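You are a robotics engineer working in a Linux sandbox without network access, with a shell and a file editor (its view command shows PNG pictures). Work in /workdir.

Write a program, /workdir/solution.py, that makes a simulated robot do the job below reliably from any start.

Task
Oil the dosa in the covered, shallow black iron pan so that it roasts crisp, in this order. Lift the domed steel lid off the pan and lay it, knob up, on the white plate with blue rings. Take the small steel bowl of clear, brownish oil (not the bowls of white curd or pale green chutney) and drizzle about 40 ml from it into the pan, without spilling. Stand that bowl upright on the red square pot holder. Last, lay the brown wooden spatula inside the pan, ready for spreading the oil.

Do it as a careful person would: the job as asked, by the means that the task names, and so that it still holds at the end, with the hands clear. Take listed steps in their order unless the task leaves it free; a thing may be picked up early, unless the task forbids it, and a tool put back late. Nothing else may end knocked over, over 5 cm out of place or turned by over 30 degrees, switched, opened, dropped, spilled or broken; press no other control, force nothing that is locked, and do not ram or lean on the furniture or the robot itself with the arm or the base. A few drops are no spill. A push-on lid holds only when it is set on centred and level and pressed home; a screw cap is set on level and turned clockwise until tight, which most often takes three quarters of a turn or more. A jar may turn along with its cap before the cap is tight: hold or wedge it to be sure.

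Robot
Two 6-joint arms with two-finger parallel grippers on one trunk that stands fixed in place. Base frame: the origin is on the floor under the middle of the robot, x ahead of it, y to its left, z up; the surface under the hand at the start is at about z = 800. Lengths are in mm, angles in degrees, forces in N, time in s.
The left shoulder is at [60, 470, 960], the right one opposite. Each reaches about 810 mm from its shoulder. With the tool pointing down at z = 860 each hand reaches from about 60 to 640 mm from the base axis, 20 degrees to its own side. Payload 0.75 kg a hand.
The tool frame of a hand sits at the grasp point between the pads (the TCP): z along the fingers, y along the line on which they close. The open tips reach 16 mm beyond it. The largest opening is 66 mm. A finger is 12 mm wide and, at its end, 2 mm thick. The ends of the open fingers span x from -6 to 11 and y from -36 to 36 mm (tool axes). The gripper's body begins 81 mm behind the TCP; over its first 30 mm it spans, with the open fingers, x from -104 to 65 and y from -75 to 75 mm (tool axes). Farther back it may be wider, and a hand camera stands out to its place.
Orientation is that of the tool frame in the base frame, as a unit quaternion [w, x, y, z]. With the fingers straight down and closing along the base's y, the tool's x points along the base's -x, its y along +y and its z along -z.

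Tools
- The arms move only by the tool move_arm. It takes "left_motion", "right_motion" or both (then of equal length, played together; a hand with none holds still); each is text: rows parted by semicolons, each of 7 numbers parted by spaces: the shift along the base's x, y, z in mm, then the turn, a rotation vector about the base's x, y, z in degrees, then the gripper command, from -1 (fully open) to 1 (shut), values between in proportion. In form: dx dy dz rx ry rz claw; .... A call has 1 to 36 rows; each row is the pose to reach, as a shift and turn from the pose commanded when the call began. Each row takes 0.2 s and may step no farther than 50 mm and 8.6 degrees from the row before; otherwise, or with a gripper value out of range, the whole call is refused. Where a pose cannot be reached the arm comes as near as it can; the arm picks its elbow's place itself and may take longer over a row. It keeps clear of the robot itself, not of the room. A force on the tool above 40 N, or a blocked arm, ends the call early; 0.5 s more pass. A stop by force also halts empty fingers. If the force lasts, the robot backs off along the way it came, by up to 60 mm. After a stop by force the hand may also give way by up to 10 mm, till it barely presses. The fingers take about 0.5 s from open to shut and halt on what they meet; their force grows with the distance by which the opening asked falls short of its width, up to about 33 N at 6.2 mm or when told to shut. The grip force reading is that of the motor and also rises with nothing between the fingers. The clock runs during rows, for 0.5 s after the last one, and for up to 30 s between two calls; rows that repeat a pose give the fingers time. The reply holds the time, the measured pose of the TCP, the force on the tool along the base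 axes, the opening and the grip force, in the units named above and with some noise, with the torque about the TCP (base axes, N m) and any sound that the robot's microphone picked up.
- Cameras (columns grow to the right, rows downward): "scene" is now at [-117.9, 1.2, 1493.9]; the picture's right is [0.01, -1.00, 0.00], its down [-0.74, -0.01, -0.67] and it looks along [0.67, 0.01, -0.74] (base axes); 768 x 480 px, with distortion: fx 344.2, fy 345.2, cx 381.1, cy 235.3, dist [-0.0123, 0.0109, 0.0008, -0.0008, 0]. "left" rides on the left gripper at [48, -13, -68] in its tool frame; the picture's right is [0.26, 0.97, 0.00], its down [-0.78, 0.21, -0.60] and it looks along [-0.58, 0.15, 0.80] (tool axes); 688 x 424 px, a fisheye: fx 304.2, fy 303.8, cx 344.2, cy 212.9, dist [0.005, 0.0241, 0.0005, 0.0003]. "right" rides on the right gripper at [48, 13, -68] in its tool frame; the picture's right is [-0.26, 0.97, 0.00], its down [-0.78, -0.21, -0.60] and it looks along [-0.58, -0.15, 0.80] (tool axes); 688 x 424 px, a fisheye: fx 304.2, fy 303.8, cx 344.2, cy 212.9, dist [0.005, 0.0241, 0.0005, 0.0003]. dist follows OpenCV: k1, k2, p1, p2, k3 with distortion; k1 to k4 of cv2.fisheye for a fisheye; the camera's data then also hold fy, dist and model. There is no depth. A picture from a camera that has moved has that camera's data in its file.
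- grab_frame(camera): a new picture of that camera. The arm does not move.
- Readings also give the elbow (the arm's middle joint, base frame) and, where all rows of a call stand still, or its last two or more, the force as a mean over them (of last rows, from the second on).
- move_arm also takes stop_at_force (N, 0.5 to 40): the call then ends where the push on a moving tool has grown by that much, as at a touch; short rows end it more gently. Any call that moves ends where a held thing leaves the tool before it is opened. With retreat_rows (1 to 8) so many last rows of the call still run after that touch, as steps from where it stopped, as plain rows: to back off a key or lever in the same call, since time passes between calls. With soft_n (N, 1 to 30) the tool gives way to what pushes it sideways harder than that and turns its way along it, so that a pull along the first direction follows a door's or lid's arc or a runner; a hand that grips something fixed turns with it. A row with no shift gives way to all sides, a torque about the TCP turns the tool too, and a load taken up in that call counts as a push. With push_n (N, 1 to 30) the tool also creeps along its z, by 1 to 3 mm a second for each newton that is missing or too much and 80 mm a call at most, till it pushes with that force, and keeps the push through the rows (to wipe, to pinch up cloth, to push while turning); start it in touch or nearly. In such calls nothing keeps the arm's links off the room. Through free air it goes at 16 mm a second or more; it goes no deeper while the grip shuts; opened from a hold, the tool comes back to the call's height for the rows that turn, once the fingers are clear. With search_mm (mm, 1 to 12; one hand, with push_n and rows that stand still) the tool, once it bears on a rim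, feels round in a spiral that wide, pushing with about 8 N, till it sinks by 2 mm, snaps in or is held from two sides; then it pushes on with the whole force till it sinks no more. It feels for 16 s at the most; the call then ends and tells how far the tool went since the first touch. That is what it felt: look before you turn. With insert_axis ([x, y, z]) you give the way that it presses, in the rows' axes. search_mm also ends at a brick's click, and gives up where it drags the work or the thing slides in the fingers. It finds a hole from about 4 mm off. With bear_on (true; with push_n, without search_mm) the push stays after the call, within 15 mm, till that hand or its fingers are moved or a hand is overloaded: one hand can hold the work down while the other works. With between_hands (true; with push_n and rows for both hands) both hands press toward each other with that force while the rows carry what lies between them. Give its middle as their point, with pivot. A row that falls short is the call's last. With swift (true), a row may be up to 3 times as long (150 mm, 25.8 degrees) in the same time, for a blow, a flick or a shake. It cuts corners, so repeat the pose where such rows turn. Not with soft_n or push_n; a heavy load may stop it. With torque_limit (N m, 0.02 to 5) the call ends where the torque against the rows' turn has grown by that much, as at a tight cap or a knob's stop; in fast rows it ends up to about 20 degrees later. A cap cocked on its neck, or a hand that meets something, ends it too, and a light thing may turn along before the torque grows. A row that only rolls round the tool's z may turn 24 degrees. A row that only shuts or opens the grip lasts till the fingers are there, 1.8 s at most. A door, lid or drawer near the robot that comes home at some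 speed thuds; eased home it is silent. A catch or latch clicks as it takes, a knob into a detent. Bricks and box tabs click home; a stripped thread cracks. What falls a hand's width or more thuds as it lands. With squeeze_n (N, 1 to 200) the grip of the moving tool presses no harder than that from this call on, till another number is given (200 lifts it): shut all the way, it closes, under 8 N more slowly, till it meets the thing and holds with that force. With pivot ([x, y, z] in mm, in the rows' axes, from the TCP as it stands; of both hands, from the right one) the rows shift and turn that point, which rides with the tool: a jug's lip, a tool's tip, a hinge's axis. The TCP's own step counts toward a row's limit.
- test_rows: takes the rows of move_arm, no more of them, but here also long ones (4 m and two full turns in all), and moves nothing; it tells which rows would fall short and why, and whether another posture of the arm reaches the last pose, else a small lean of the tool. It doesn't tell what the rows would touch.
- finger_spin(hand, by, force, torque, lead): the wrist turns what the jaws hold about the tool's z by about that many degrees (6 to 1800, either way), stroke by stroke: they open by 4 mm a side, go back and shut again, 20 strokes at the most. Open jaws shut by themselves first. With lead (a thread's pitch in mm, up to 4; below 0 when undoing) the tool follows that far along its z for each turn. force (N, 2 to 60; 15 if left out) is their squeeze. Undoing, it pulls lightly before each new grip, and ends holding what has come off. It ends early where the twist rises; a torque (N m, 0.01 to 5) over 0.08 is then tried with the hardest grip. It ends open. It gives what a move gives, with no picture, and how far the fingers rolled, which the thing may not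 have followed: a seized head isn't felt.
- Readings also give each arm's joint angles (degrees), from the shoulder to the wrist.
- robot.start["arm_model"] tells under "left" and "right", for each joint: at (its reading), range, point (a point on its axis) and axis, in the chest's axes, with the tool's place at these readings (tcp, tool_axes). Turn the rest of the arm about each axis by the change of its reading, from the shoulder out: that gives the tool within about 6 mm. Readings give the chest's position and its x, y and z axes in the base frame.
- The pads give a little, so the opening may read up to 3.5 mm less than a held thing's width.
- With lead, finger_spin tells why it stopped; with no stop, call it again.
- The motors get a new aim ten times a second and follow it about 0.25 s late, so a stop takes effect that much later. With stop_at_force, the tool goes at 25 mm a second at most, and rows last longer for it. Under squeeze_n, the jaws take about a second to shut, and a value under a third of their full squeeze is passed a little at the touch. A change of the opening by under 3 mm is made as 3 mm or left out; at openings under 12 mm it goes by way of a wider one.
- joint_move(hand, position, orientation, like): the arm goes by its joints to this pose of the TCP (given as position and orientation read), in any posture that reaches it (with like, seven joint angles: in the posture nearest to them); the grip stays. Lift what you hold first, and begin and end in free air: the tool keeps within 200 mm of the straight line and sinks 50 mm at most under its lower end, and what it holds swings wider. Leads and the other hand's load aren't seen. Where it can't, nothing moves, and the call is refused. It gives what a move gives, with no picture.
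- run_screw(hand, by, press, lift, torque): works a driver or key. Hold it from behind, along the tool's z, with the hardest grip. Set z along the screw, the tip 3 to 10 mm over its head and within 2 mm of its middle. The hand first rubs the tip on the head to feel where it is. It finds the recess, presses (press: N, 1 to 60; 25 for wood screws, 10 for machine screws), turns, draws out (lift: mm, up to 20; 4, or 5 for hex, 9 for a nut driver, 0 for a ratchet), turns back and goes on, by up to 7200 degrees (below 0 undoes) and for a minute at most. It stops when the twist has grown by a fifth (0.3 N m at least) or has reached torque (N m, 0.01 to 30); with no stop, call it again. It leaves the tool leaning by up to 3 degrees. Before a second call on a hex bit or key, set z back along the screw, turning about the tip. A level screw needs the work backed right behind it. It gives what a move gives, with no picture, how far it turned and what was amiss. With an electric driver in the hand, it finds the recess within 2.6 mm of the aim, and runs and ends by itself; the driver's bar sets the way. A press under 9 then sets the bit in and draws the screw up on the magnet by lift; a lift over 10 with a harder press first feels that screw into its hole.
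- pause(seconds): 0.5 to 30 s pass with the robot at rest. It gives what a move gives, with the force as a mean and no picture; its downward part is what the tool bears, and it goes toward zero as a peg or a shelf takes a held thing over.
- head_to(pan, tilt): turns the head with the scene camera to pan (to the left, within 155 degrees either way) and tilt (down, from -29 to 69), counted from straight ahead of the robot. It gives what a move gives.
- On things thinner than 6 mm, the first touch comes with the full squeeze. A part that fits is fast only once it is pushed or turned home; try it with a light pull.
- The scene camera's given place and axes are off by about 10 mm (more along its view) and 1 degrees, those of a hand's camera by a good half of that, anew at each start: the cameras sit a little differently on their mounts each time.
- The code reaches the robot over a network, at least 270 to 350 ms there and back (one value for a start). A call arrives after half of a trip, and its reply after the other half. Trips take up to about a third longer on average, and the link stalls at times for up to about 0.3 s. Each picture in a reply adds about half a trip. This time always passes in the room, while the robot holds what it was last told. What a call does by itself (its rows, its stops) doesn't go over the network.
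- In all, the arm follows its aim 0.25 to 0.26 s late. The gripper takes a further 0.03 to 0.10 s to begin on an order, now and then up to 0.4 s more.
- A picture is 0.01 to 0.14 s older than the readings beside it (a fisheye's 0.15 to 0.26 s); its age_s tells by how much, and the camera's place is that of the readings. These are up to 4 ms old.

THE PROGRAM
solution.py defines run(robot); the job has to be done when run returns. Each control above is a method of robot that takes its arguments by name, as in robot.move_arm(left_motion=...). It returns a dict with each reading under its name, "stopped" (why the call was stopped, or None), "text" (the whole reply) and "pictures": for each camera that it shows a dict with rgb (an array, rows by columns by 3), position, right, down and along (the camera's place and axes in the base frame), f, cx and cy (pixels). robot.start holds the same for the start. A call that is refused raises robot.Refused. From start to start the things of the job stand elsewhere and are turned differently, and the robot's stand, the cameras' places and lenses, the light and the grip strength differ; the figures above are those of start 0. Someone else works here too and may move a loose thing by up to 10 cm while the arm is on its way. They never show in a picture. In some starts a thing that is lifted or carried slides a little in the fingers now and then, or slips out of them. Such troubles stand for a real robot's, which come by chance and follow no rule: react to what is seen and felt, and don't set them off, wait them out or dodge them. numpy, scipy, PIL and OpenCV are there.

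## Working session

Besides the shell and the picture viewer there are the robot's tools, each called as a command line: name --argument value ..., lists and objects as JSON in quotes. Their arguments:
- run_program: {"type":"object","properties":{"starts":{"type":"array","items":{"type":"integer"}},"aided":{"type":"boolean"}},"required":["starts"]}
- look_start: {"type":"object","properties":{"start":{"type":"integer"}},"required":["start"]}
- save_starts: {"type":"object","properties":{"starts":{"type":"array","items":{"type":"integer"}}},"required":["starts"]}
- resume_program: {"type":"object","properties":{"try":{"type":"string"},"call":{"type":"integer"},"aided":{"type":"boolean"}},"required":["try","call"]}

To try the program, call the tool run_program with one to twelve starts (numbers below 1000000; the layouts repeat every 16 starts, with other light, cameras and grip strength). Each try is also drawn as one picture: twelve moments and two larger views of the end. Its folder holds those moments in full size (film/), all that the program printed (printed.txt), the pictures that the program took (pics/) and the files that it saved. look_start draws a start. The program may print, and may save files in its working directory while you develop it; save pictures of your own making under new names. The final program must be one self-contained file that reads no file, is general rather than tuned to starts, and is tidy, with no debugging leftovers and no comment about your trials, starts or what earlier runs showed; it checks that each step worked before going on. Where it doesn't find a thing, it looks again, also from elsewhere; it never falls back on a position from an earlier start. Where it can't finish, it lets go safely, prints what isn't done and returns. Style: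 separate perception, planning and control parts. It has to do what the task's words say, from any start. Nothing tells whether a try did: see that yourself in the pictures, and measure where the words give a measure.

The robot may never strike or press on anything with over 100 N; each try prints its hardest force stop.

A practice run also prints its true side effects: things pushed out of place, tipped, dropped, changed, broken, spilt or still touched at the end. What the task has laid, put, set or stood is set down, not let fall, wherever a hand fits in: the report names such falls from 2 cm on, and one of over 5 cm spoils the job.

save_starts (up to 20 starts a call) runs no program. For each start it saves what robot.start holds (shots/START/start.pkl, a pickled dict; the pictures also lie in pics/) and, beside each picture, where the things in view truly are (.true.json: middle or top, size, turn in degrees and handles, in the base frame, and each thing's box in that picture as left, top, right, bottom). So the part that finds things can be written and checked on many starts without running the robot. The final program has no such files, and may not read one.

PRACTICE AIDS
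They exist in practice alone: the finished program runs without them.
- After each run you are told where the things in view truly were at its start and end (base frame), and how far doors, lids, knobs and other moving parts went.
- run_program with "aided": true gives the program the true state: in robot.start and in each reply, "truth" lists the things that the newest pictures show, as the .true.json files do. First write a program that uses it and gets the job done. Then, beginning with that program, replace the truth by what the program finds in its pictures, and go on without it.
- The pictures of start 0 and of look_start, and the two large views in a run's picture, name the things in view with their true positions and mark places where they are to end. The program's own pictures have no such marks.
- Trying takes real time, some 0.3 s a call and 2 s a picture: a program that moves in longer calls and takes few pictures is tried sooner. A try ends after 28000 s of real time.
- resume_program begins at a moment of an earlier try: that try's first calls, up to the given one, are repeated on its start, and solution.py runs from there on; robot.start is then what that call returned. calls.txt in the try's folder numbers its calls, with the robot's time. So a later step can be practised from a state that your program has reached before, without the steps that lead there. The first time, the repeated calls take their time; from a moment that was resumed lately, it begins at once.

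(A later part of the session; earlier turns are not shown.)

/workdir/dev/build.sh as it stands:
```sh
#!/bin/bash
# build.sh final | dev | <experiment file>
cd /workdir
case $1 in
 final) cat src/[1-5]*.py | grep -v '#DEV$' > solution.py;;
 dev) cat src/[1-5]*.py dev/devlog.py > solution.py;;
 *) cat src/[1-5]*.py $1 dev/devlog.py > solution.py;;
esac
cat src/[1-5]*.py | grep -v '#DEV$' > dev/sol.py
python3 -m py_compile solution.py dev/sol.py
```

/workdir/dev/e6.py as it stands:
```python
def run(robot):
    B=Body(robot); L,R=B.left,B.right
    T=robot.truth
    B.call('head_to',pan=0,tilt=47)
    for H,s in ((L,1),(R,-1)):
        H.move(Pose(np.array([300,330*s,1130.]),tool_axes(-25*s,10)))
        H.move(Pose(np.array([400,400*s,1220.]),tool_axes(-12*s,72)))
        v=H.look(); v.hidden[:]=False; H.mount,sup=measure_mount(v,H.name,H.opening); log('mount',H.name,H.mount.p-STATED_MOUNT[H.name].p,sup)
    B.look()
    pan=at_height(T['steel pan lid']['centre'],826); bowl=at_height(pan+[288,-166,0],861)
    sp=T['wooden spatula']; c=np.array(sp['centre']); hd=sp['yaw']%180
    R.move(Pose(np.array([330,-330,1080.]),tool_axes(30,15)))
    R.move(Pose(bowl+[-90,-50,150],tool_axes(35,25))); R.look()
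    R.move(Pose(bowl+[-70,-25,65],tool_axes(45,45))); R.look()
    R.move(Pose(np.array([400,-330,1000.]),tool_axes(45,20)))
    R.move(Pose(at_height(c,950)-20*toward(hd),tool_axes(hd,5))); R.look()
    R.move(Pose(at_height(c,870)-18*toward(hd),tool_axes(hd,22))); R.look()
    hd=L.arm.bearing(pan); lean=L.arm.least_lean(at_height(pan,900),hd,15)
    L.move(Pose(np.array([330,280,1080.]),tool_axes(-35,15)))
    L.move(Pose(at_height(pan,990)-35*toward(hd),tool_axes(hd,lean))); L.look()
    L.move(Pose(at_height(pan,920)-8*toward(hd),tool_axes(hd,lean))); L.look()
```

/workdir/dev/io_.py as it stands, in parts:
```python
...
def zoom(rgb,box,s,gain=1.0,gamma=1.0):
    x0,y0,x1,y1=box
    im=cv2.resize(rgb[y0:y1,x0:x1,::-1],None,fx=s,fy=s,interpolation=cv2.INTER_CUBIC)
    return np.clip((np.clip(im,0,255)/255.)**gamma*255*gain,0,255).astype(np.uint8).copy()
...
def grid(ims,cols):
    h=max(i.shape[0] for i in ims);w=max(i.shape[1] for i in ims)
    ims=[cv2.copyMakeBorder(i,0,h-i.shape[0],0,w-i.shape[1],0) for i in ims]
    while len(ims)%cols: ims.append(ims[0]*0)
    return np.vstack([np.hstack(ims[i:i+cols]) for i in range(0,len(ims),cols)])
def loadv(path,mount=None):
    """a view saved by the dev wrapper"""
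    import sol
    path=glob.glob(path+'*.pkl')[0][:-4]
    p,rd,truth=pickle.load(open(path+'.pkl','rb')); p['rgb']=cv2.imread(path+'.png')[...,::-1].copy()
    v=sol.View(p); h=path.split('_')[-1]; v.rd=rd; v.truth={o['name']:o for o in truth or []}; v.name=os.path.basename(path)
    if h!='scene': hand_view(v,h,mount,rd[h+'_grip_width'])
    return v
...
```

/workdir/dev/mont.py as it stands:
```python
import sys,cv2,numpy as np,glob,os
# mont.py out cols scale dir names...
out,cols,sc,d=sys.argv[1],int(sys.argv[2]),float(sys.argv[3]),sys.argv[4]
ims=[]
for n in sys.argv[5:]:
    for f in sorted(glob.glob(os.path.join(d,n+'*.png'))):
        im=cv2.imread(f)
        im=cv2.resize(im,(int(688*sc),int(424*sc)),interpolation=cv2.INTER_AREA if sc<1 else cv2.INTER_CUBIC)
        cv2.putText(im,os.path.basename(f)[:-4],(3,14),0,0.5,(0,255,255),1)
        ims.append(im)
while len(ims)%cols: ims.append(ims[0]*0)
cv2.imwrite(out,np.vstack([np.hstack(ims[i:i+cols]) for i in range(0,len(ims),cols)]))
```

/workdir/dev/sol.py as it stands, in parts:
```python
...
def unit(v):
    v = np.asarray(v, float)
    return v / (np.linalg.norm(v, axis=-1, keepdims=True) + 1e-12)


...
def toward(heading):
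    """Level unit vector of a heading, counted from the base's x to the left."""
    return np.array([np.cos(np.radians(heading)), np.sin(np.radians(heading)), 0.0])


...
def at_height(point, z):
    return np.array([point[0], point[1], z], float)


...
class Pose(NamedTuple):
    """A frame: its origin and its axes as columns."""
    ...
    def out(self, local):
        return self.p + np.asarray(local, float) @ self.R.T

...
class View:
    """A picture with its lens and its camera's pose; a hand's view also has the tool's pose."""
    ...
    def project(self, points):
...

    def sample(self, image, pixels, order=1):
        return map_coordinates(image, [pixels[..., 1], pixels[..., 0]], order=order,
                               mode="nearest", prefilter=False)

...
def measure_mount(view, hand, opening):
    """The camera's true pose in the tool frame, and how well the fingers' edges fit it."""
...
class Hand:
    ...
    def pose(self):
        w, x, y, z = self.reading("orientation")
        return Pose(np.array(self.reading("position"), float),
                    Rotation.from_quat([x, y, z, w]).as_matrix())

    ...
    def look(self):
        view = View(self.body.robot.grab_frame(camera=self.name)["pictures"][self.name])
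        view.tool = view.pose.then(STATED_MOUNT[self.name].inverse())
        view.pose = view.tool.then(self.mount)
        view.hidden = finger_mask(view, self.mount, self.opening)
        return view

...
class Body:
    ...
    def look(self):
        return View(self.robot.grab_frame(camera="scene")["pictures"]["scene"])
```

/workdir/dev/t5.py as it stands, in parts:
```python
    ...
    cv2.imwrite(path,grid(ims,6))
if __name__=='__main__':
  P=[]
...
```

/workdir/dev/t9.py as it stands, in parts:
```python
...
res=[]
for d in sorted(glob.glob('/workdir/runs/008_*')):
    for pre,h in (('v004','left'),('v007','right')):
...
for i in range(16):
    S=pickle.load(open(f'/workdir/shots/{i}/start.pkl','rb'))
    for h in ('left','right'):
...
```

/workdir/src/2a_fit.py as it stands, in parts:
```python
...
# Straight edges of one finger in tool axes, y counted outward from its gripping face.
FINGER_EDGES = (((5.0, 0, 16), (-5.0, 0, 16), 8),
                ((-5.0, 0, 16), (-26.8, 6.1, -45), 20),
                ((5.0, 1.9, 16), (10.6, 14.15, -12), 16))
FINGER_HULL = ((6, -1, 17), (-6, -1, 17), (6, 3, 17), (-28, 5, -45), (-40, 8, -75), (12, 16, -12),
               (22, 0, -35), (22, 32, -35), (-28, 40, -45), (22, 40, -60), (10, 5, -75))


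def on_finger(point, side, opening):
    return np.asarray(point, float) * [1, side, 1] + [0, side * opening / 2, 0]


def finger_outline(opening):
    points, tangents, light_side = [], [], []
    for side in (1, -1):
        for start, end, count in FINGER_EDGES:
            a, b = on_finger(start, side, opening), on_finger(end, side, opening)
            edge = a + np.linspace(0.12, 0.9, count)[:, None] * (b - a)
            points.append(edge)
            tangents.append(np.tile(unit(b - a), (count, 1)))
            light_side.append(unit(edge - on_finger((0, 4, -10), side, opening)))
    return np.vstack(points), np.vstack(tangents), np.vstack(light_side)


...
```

```bash
cd /workdir; python3 - <<'E'
s=open('src/2a_fit.py').read()
s=s.replace("""FINGER_EDGES = (((5.0, 0, 16), (-5.0, 0, 16), 8),
                ((-5.0, 0, 16), (-26.8, 6.1, -45), 20),
                ((5.0, 1.9, 16), (10.6, 14.15, -12), 16))
FINGER_HULL = ((6, -1, 17), (-6, -1, 17), (6, 3, 17), (-28, 5, -45), (-40, 8, -75), (12, 16, -12),
               (22, 0, -35), (22, 32, -35), (-28, 40, -45), (22, 40, -60), (10, 5, -75))
""","""FINGER_EDGES = (((8.2, 0, 16), (-1.8, 0, 16), 8),
                ((-1.8, 0, 16), (-23.6, 6.1, -45), 20),
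                ((8.2, 1.9, 16), (13.8, 14.15, -12), 16))
FINGER_HULL = ((9, -1, 17), (-3, -1, 17), (9, 3, 17), (-25, 5, -45), (-37, 8, -75), (15, 16, -12),
               (25, 0, -35), (25, 32, -35), (-25, 40, -45), (25, 40, -60), (13, 5, -75))
""")
s=s.replace("on_finger((0, 4, -10), side, opening)","on_finger((3, 4, -10), side, opening)")
open('src/2a_fit.py','w').write(s)
s=open('src/1_geometry.py').read()
s=s.replace('''    def sample(self, image, pixels, order=1):''','''    def rays(self, pixels):
        """Unit directions, in the base frame, in which pixels look."""
        pixels = np.asarray(pixels, float)
        aim = flat = (pixels - self.middle) / self.focal
        for _ in range(8):
            r = np.linalg.norm(flat, axis=-1, keepdims=True) + 1e-9
            local = (np.concatenate([flat * np.sin(r) / r, np.cos(r)], -1) if self.fisheye
                     else np.concatenate([flat, np.ones_like(r)], -1))
            flat = flat + aim - (self.project(self.pose.out(local)) - self.middle) / self.focal
        return unit(local @ self.pose.R.T)

    def on_level(self, pixels, z):
        """Where pixels meet the level plane at a height."""
        rays = self.rays(pixels)
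        return self.pose.p + rays * ((z - self.pose.p[2]) / np.minimum(rays[..., 2:], -1e-3))

    def colours(self, points):
        pixels = self.project(points)
        return np.stack([self.sample(self.rgb[..., k], pixels) for k in range(3)], -1)

    def sample(self, image, pixels, order=1):''')
open('src/1_geometry.py','w').write(s)
E
dev/build.sh final; cat > dev/t10.py <<'E'
from io_ import *
import sol,time
from sol import *
def scenes():
    for d in sorted(glob.glob('/workdir/runs/008_*')): yield d[-2:],loadv(d+'/v008')
    for i in range(16):
        S=pickle.load(open(f'/workdir/shots/{i}/start.pkl','rb')); v=View(S['pictures']['scene'])
        t=json.load(open(f'/workdir/shots/{i}/pics/000_scene.true.json')); t=t if isinstance(t,list) else t.get('things',t)
        v.truth={o['name']:o for o in t}; yield str(i),v
if __name__=='__main__':
    ims=[]
    xs=np.arange(880,100,-2.);ys=np.arange(680,-720,-2.)
    P=np.stack([*np.meshgrid(xs,ys,indexing='ij'),np.full((len(xs),len(ys)),815.)],-1)
    for n,v in scenes():
        im=zoom(v.colours(P).astype(np.uint8),(0,0,9999,9999),.75,gamma=0.8); cv2.putText(im,n,(3,14),0,0.5,(0,255,255),1); ims.append(im)
    cv2.imwrite('/workdir/dev/a.png',grid(ims[:12],3)); cv2.imwrite('/workdir/dev/b.png',grid(ims[12:],3))
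    print(v.truth.keys()); print(v.truth['wooden spatula'])
E
cd dev; python3 t10.py
```

```text
dict_keys(['steel pan lid', 'dinner plate', 'steel oil bowl', 'iron dosa pan', 'pot holder', 'wooden spatula', 'oil spoon', 'right burner knob', 'lid', 'paprika jar', 'oil jar', 'middle burner knob'])
{'name': 'wooden spatula', 'centre': [226.0, -210.0, 807.0], 'size': [227.0, 39.0, 15.0], 'yaw': 96.0, 'tilt': 0, 'foot_top_z': [800.0, 815.0], 'box': [441, 258, 541, 273]}
```

View /workdir/dev/a.png

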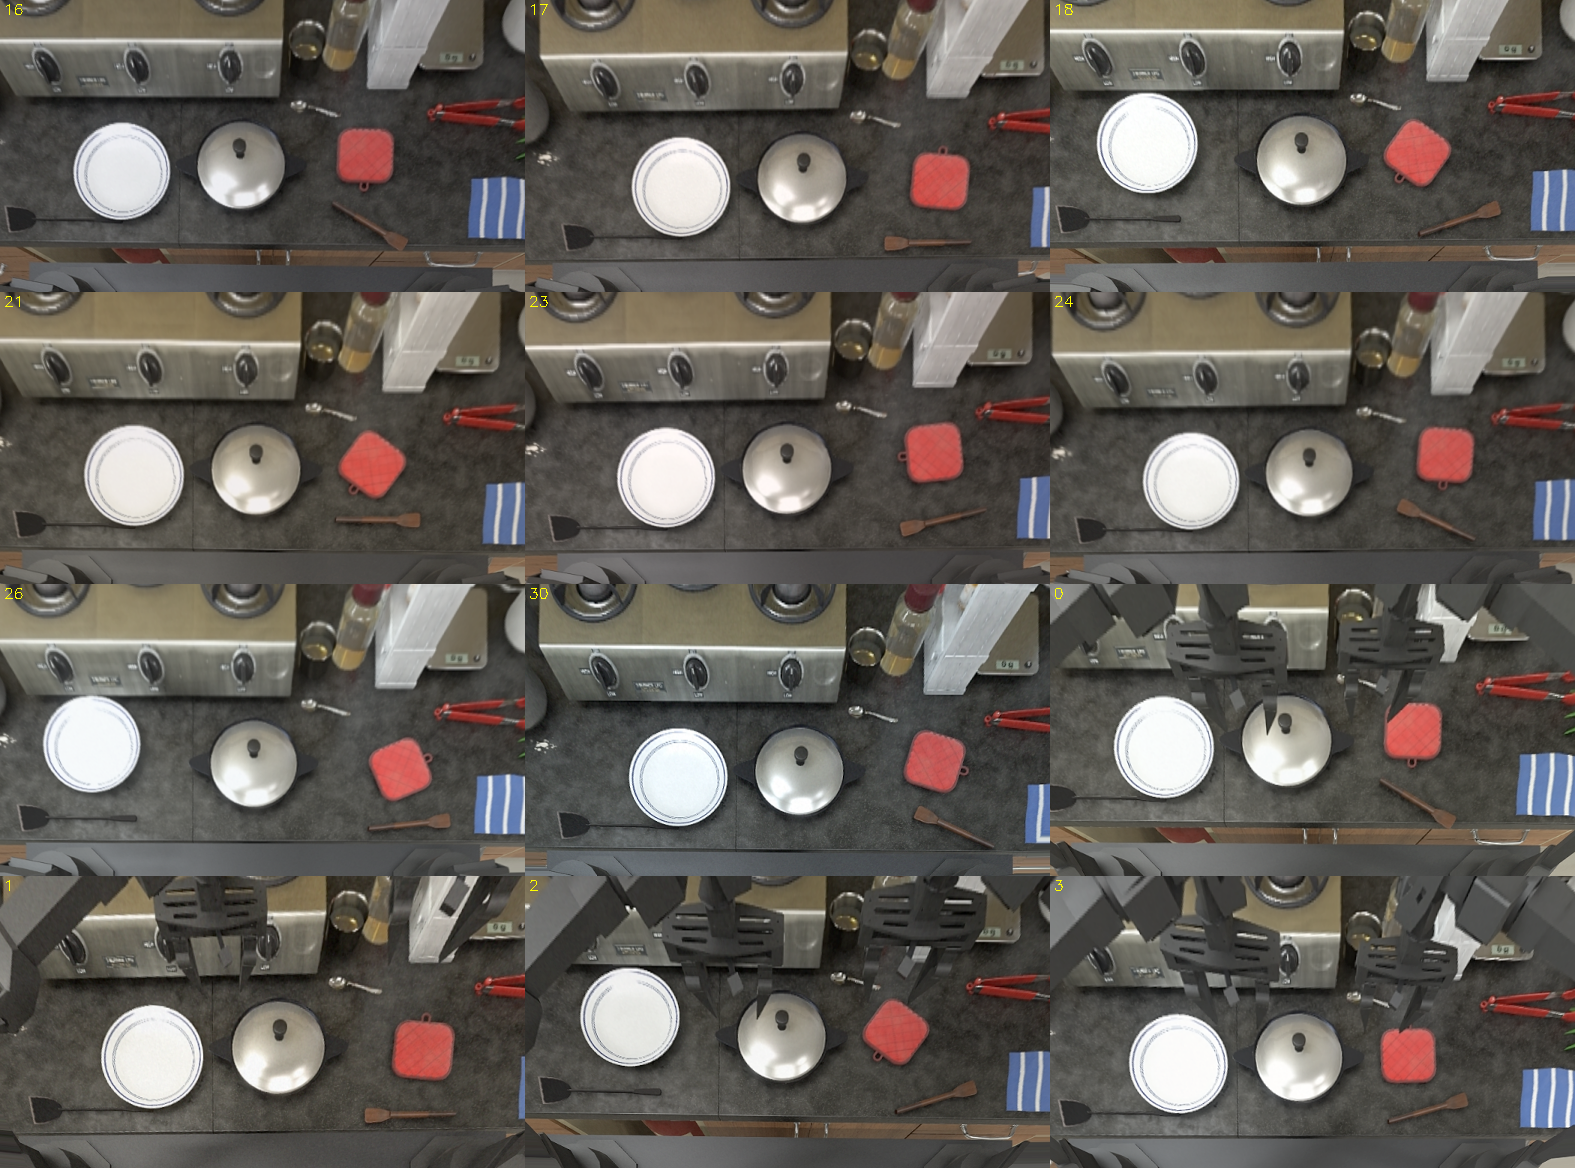

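```bash
cd /workdir/dev; cat > t11.py <<'E'
from t10 import *
ims=[]
for n,v in scenes():
    if 'steel oil bowl' not in v.truth: continue
    c=np.array(v.truth['steel oil bowl']['centre']); u,w=v.project(c).astype(int)
    im=zoom(v.rgb,(u-40,w-32,u+40,w+32),4,gamma=0.7); cv2.putText(im,n,(3,14),0,0.5,(0,255,255),1); ims.append(im)
cv2.imwrite('a.png',grid(ims[:15],5))
ims=[]
for d in sorted(glob.glob('/workdir/runs/008_*')):
    for p in ('v016','v018'):
        v=loadv(d+'/'+p); im=zoom(v.rgb,(0,0,688,424),.56,gamma=.7); cv2.putText(im,d[-2:],(3,14),0,0.5,(0,255,255),1); ims.append(im)
cv2.imwrite('b.png',grid(ims,4))
E
python3 t11.py
```

```text
(no output)
```

View /workdir/dev/a.png

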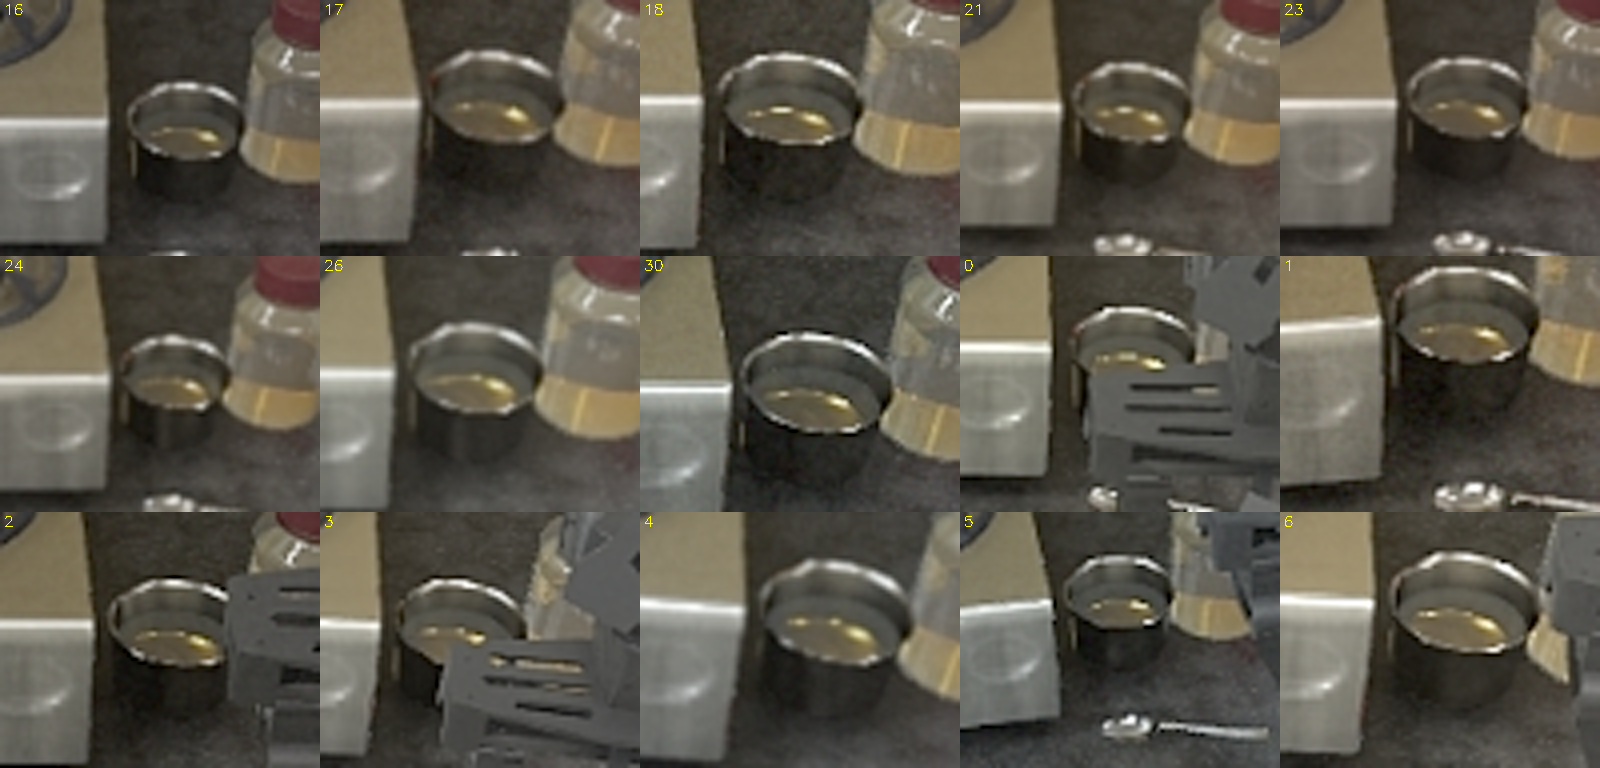

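View /workdir/dev/b.png

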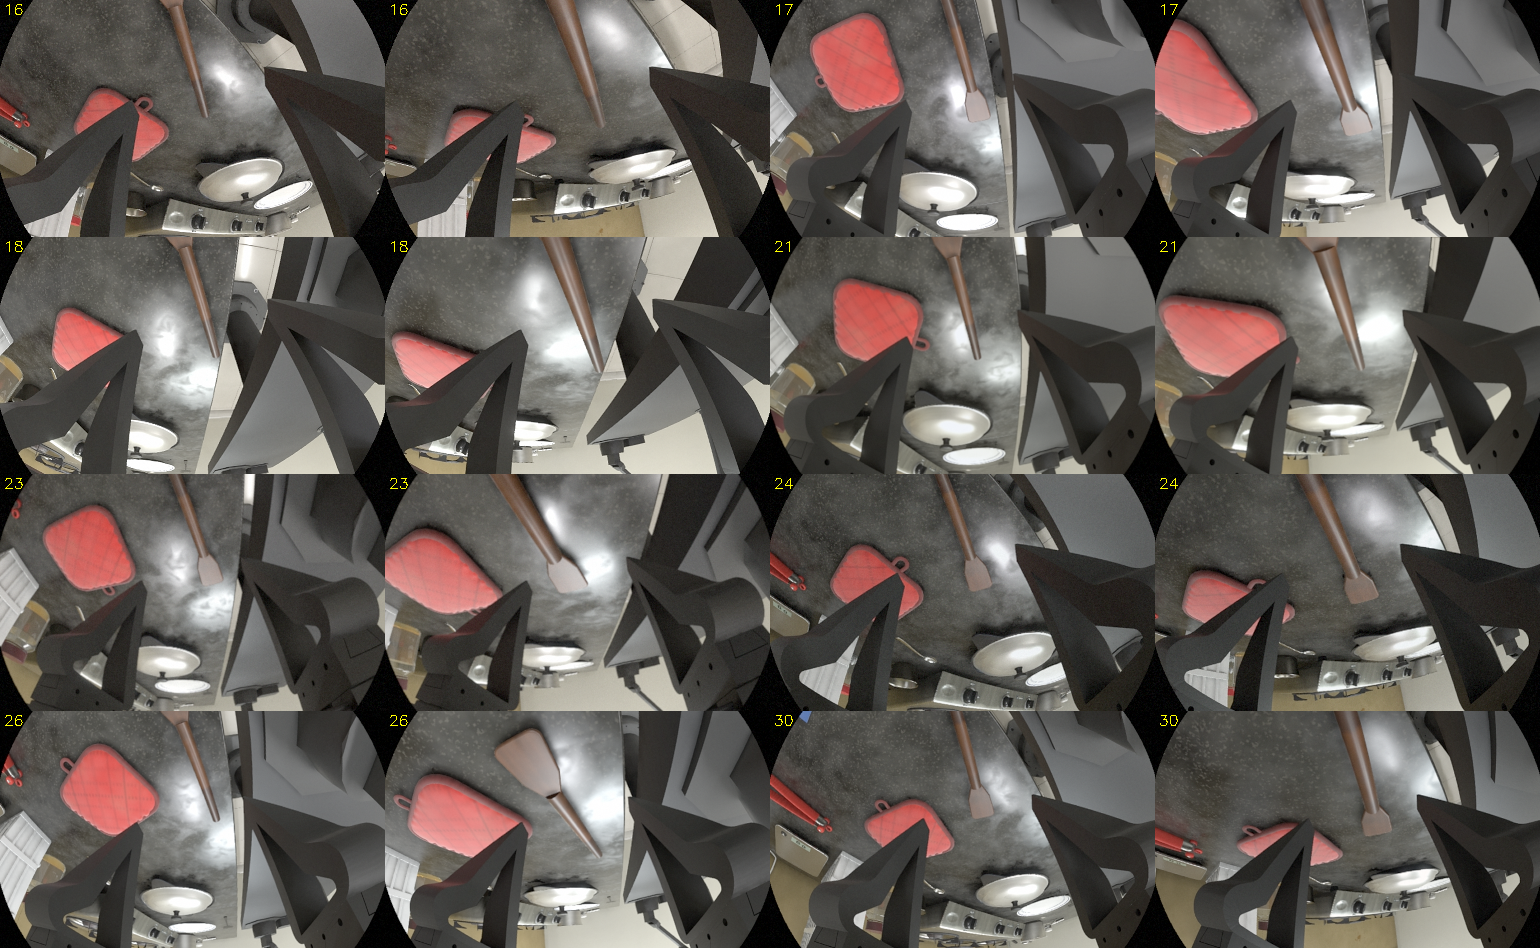

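```bash
cd /workdir/dev; cat > mounts.py <<'E'
from io_ import *
import sol
def mounts(d):
    f=d+'/mounts.pkl'
    if not os.path.exists(f):
        out={}
        for h in ('left','right'):
            fits=[]
            for p in sorted(glob.glob(d+f'/v*_{h}.pkl'))[:1]:
                fits.append(sol.measure_mount(loadv(p[:-4]),h,66))
            m=max(fits,key=lambda f:f[1])[0]; out[h]=(m.p,m.R)
        pickle.dump(out,open(f,'wb'))
    return {h:sol.Pose(*m) for h,m in pickle.load(open(f,'rb')).items()}
def lv(d,pre):
    f=glob.glob(d+'/'+pre+'*.pkl')[0][:-4]; h=f.split('_')[-1]
    return loadv(f,None if h=='scene' else mounts(d)[h])
E
cat > t12.py <<'E'
from mounts import *
from sol import *
ims=[]
for d,p in (('26','v018'),('21','v016'),('18','v016'),('24','v016'),('30','v016'),('17','v016')):
    v=lv('/workdir/runs/008_start'+d,p); t=v.truth['wooden spatula']; c=np.array(t['centre']); a=toward(t['yaw']); b=toward(t['yaw']+90)
    U,W=np.meshgrid(np.arange(-140,140,.4),np.arange(50,-50,-.4))
    P=c+U[...,None]*a+W[...,None]*b
    im=zoom(v.colours(P).astype(np.uint8),(0,0,9999,9999),1,gamma=.7)
    for u in range(-140,140,20): cv2.line(im,(int((u+140)/.4),0),(int((u+140)/.4),250),(0,120,0),1); cv2.putText(im,str(u),(int((u+140)/.4),12),0,.35,(0,255,255))
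    for w in range(-40,50,20): cv2.line(im,(0,int((50-w)/.4)),(700,int((50-w)/.4)),(0,120,0),1)
    ims.append(im); print(t)
for d,p in (('17','v016'),('26','v016')):
    v=lv('/workdir/runs/008_start'+d,p); t=v.truth['pot holder']; c=at_height(t['centre'],810); a=toward(t['yaw']); b=toward(t['yaw']+90)
    U,W=np.meshgrid(np.arange(-140,140,.4),np.arange(100,-100,-.4))
    P=c+U[...,None]*a+W[...,None]*b
    im=zoom(v.colours(P).astype(np.uint8),(0,0,9999,9999),1,gamma=.7)
    for u in range(-140,140,20): cv2.line(im,(int((u+140)/.4),0),(int((u+140)/.4),550),(0,120,0),1)
    for w in range(-100,100,20): cv2.line(im,(0,int((100-w)/.4)),(700,int((100-w)/.4)),(0,120,0),1)
    ims.append(im); print(t)
cv2.imwrite('a.png',np.vstack([grid(ims[:6],2),grid(ims[6:],2)]))
E
python3 t12.py
```

```text
{'name': 'wooden spatula', 'centre': [267.0, -357.0, 807.0], 'size': [227.0, 39.0, 15.0], 'yaw': -82.0, 'tilt': 0, 'foot_top_z': [800.0, 815.0]}
{'name': 'wooden spatula', 'centre': [280.0, -329.0, 807.0], 'size': [227.0, 39.0, 15.0], 'yaw': -90.0, 'tilt': 0, 'foot_top_z': [800.0, 815.0]}
{'name': 'wooden spatula', 'centre': [298.0, -419.0, 807.0], 'size': [227.0, 39.0, 15.0], 'yaw': -72.0, 'tilt': 0, 'foot_top_z': [800.0, 815.0]}
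{'name': 'wooden spatula', 'centre': [272.0, -348.0, 807.0], 'size': [227.0, 39.0, 15.0], 'yaw': 64.0, 'tilt': 0, 'foot_top_z': [800.0, 815.0]}
{'name': 'wooden spatula', 'centre': [256.0, -470.0, 807.0], 'size': [227.0, 39.0, 15.0], 'yaw': 66.0, 'tilt': 0, 'foot_top_z': [800.0, 815.0]}
{'name': 'wooden spatula', 'centre': [234.0, -386.0, 807.0], 'size': [227.0, 39.0, 15.0], 'yaw': 90.0, 'tilt': 0, 'foot_top_z': [800.0, 815.0]}
{'name': 'pot holder', 'centre': [411.0, -423.0, 806.0], 'size': [142.0, 161.0, 12.0], 'yaw': -96.0, 'tilt': 0, 'foot_top_z': [800.0, 812.0]}
{'name': 'pot holder', 'centre': [402.0, -418.0, 806.0], 'size': [142.0, 161.0, 12.0], 'yaw': -157.0, 'tilt': 0, 'foot_top_z': [800.0, 812.0]}
```

View /workdir/dev/a.png

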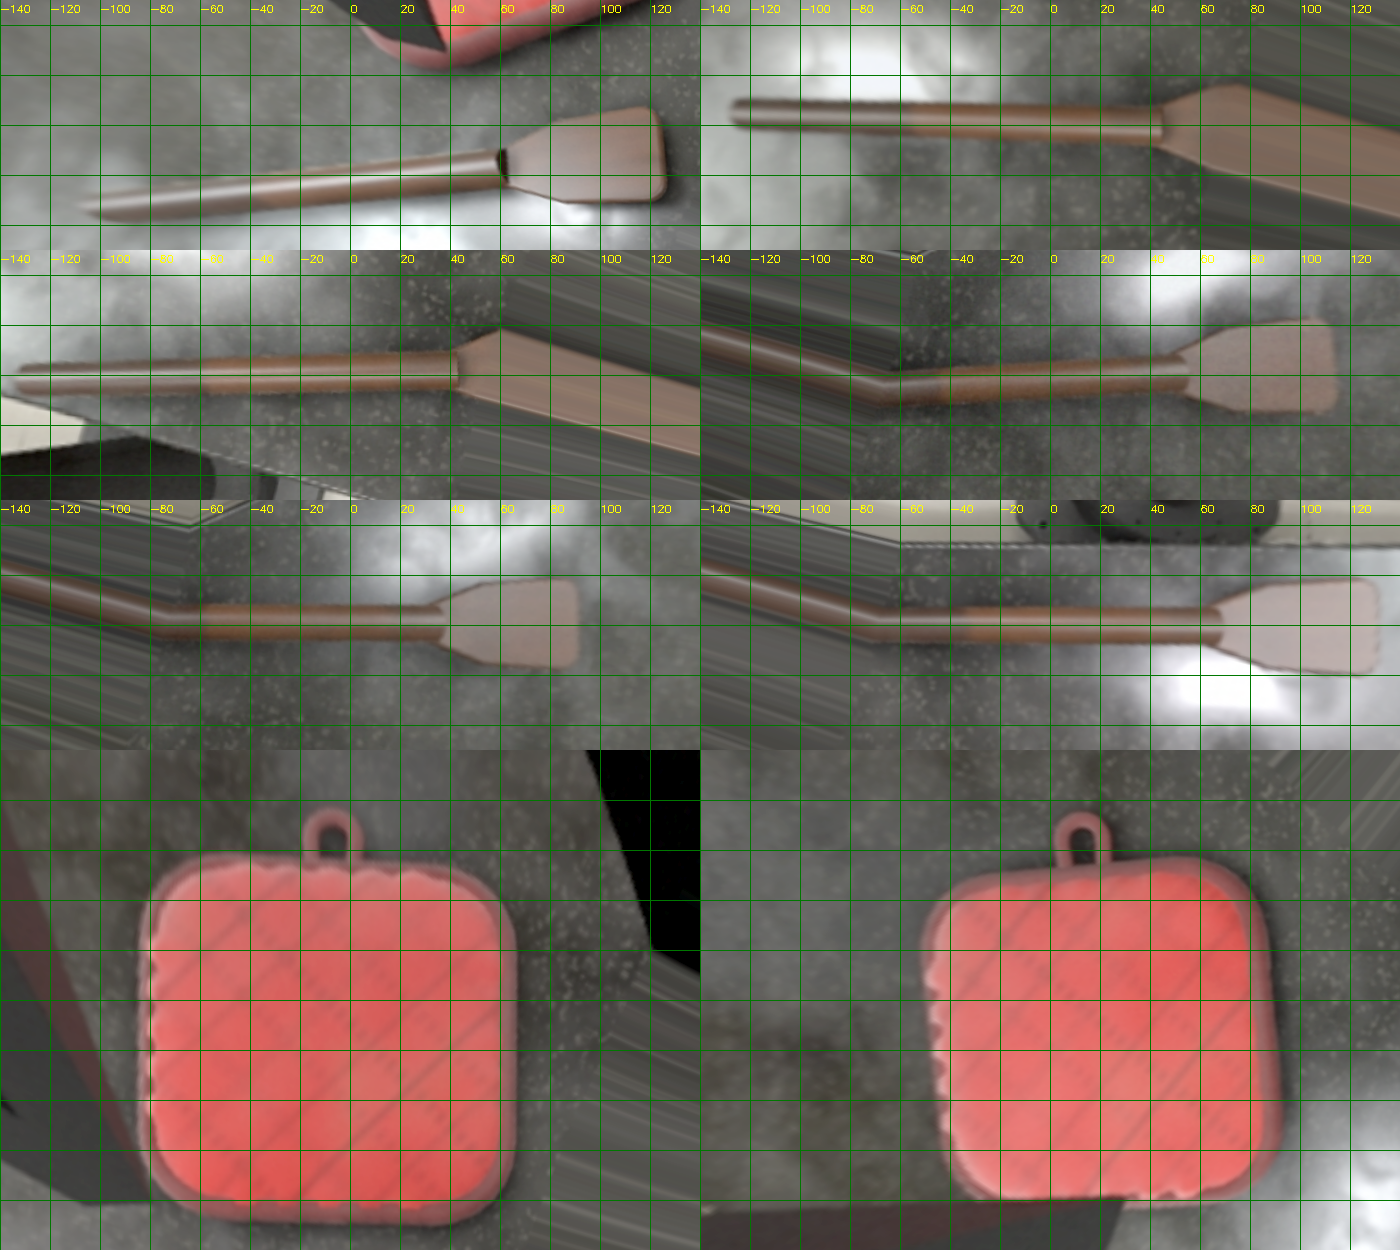

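```bash
cd /workdir; ls runs/006_start3/v*.png runs/007_start3/v*.png | xargs -n1 basename | tr '\n' ' '; cat dev/e4.py; cat dev/e5.py; python3 dev/mont.py dev/a.png 3 0.77 runs/006_start3 v059 v063 v065 'v0*scene'
```

```text
v003_left.png v006_right.png v010_left.png v013_left.png v025_right.png v029_right.png v031_right.png v036_right.png v039_right.png v040_scene.png v042_right.png v045_right.png v049_right.png v050_scene.png v053_right.png v054_scene.png v059_left.png v063_left.png v065_left.png v001_right.png v003_left.png v005_left.png v007_left.png v009_left.png v011_left.png v013_left.png v015_left.png v017_left.png v019_left.png v021_left.png v023_left.png v025_left.png v026_right.png v027_scene.png v029_left.png v030_right.png def run(robot):
    B=Body(robot); L,R=B.left,B.right
    T=robot.truth
    pan=at_height(T['steel pan lid']['centre'],826); plate=np.array(T['dinner plate']['centre'])
    bowl=at_height(pan+[288,-166,0],861)
    for H,s in ((L,1),(R,-1)):
        H.move(Pose(np.array([300,250*s,1100.]),tool_axes(-30*s,0)))
        H.move(Pose(np.array([480,280 if s>0 else -200,1180.]),tool_axes(-10 if s>0 else 25,65)))
        v=H.look(); v.hidden[:]=False; H.mount,sup=measure_mount(v,H.name,H.opening); log('mount',H.mount.p,sup)
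    R.move(Pose(np.array([330,-330,1080.]),tool_axes(30,10)))
    # lid
    hd=L.arm.bearing(pan); lean=L.arm.least_lean(at_height(pan,900),hd,15); log('lean',lean)
    L.move(Pose(at_height(pan,1000),tool_axes(hd,lean)))
    L.reach(Pose(at_height(pan,920),tool_axes(hd,lean))); L.look()
    L.reach(Pose(at_height(pan,877),tool_axes(hd,lean)),GENTLE); L.look()
    L.set_opening(0)
    L.move(Pose(at_height(pan,950),tool_axes(hd,lean)),STEADY)
    L.move(Pose(at_height(plate,950),tool_axes(-25,lean)),STEADY)
    L.reach(Pose(at_height(plate,874),tool_axes(-25,lean)),GENTLE)
    L.set_opening(66)
    L.move(Pose(at_height(plate,1000),tool_axes(-25,lean)))
    # bowl
    R.reach(Pose(bowl+[-90,-50,150],tool_axes(35,25)))
    d=fit_disc(R.look(),bowl,47.5,(30,20)); log(d); bowl=d.centre
    hd=45
    def grip_pose(c):
        p=c+44*toward(hd+90)-[0,0,9]
        return Pose(p,tool_axes(hd,R.arm.least_lean(p,hd,45,12)))
    R.set_opening(40)
    for back,up in ((60,75),(45,50)):
        R.reach(grip_pose(bowl).shifted(-back*toward(hd)+[0,0,up]),STEADY)
        d=fit_disc(R.look(),bowl,47.5,(20,15)); log(d)
        if d.support>0.6: bowl=d.centre
    g=grip_pose(bowl); log('grip',g.p)
    R.reach(g.shifted([0,0,35]),GENTLE); R.look()
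    R.reach(g,GENTLE); R.look(); B.look()
    R.set_opening(0); R.look()
    R.reach(g.shifted([0,0,40]),GENTLE); R.look()
    R.reach(g.shifted(-130*toward(hd)+[0,0,70]),GENTLE); R.look(); B.look()
    inhand=g.into(bowl); lean=angle_between(g.R[:,2],-UP)
    hd=80
    Rm=tool_axes(hd,lean); c=at_height(pan-50*toward(hd),915)
    R.reach(Pose(c-Rm@inhand,Rm),STEADY,pivot=inhand); R.look(); B.look()
    for hl,dist,off in ((-80,175,35),(-80,175,55),(-45,175,45)):
        Rl=tool_axes(hl,off-22); sight=np.sin(np.radians(off))*toward(hl)-np.cos(np.radians(off))*UP
        L.reach(Pose(c-dist*sight-Rl@L.mount.p,Rl)); L.look()
def run(robot):
    robot.start=dict(robot.start)
    log([k for k in robot.start.keys()])
    B=Body(robot); L,R=B.left,B.right
    R.claw=1; R.look()
    p0=R.pose
    hd=80
    lip=p0.p-44*toward(hd+90)+47*toward(hd)+[0,0,5]
    Rl=tool_axes(-80,5); off=30; sight=np.sin(np.radians(off))*toward(-80)-np.cos(np.radians(off))*UP
    L.move(Pose(lip+[0,-15,10]-185*sight-Rl@L.mount.p,Rl)); L.look()
    for a in (12,20,24,28,32,36,40):
        R.move(p0.turned(toward(hd+90)*a,lip),GENTLE,pivot=p0.into(lip)); L.look()
        if a>=28:
            B.call('pause',seconds=3); L.look()
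    R.look(); B.look()
    R.move(p0,GENTLE,pivot=p0.into(lip)); L.look(); R.look()
```

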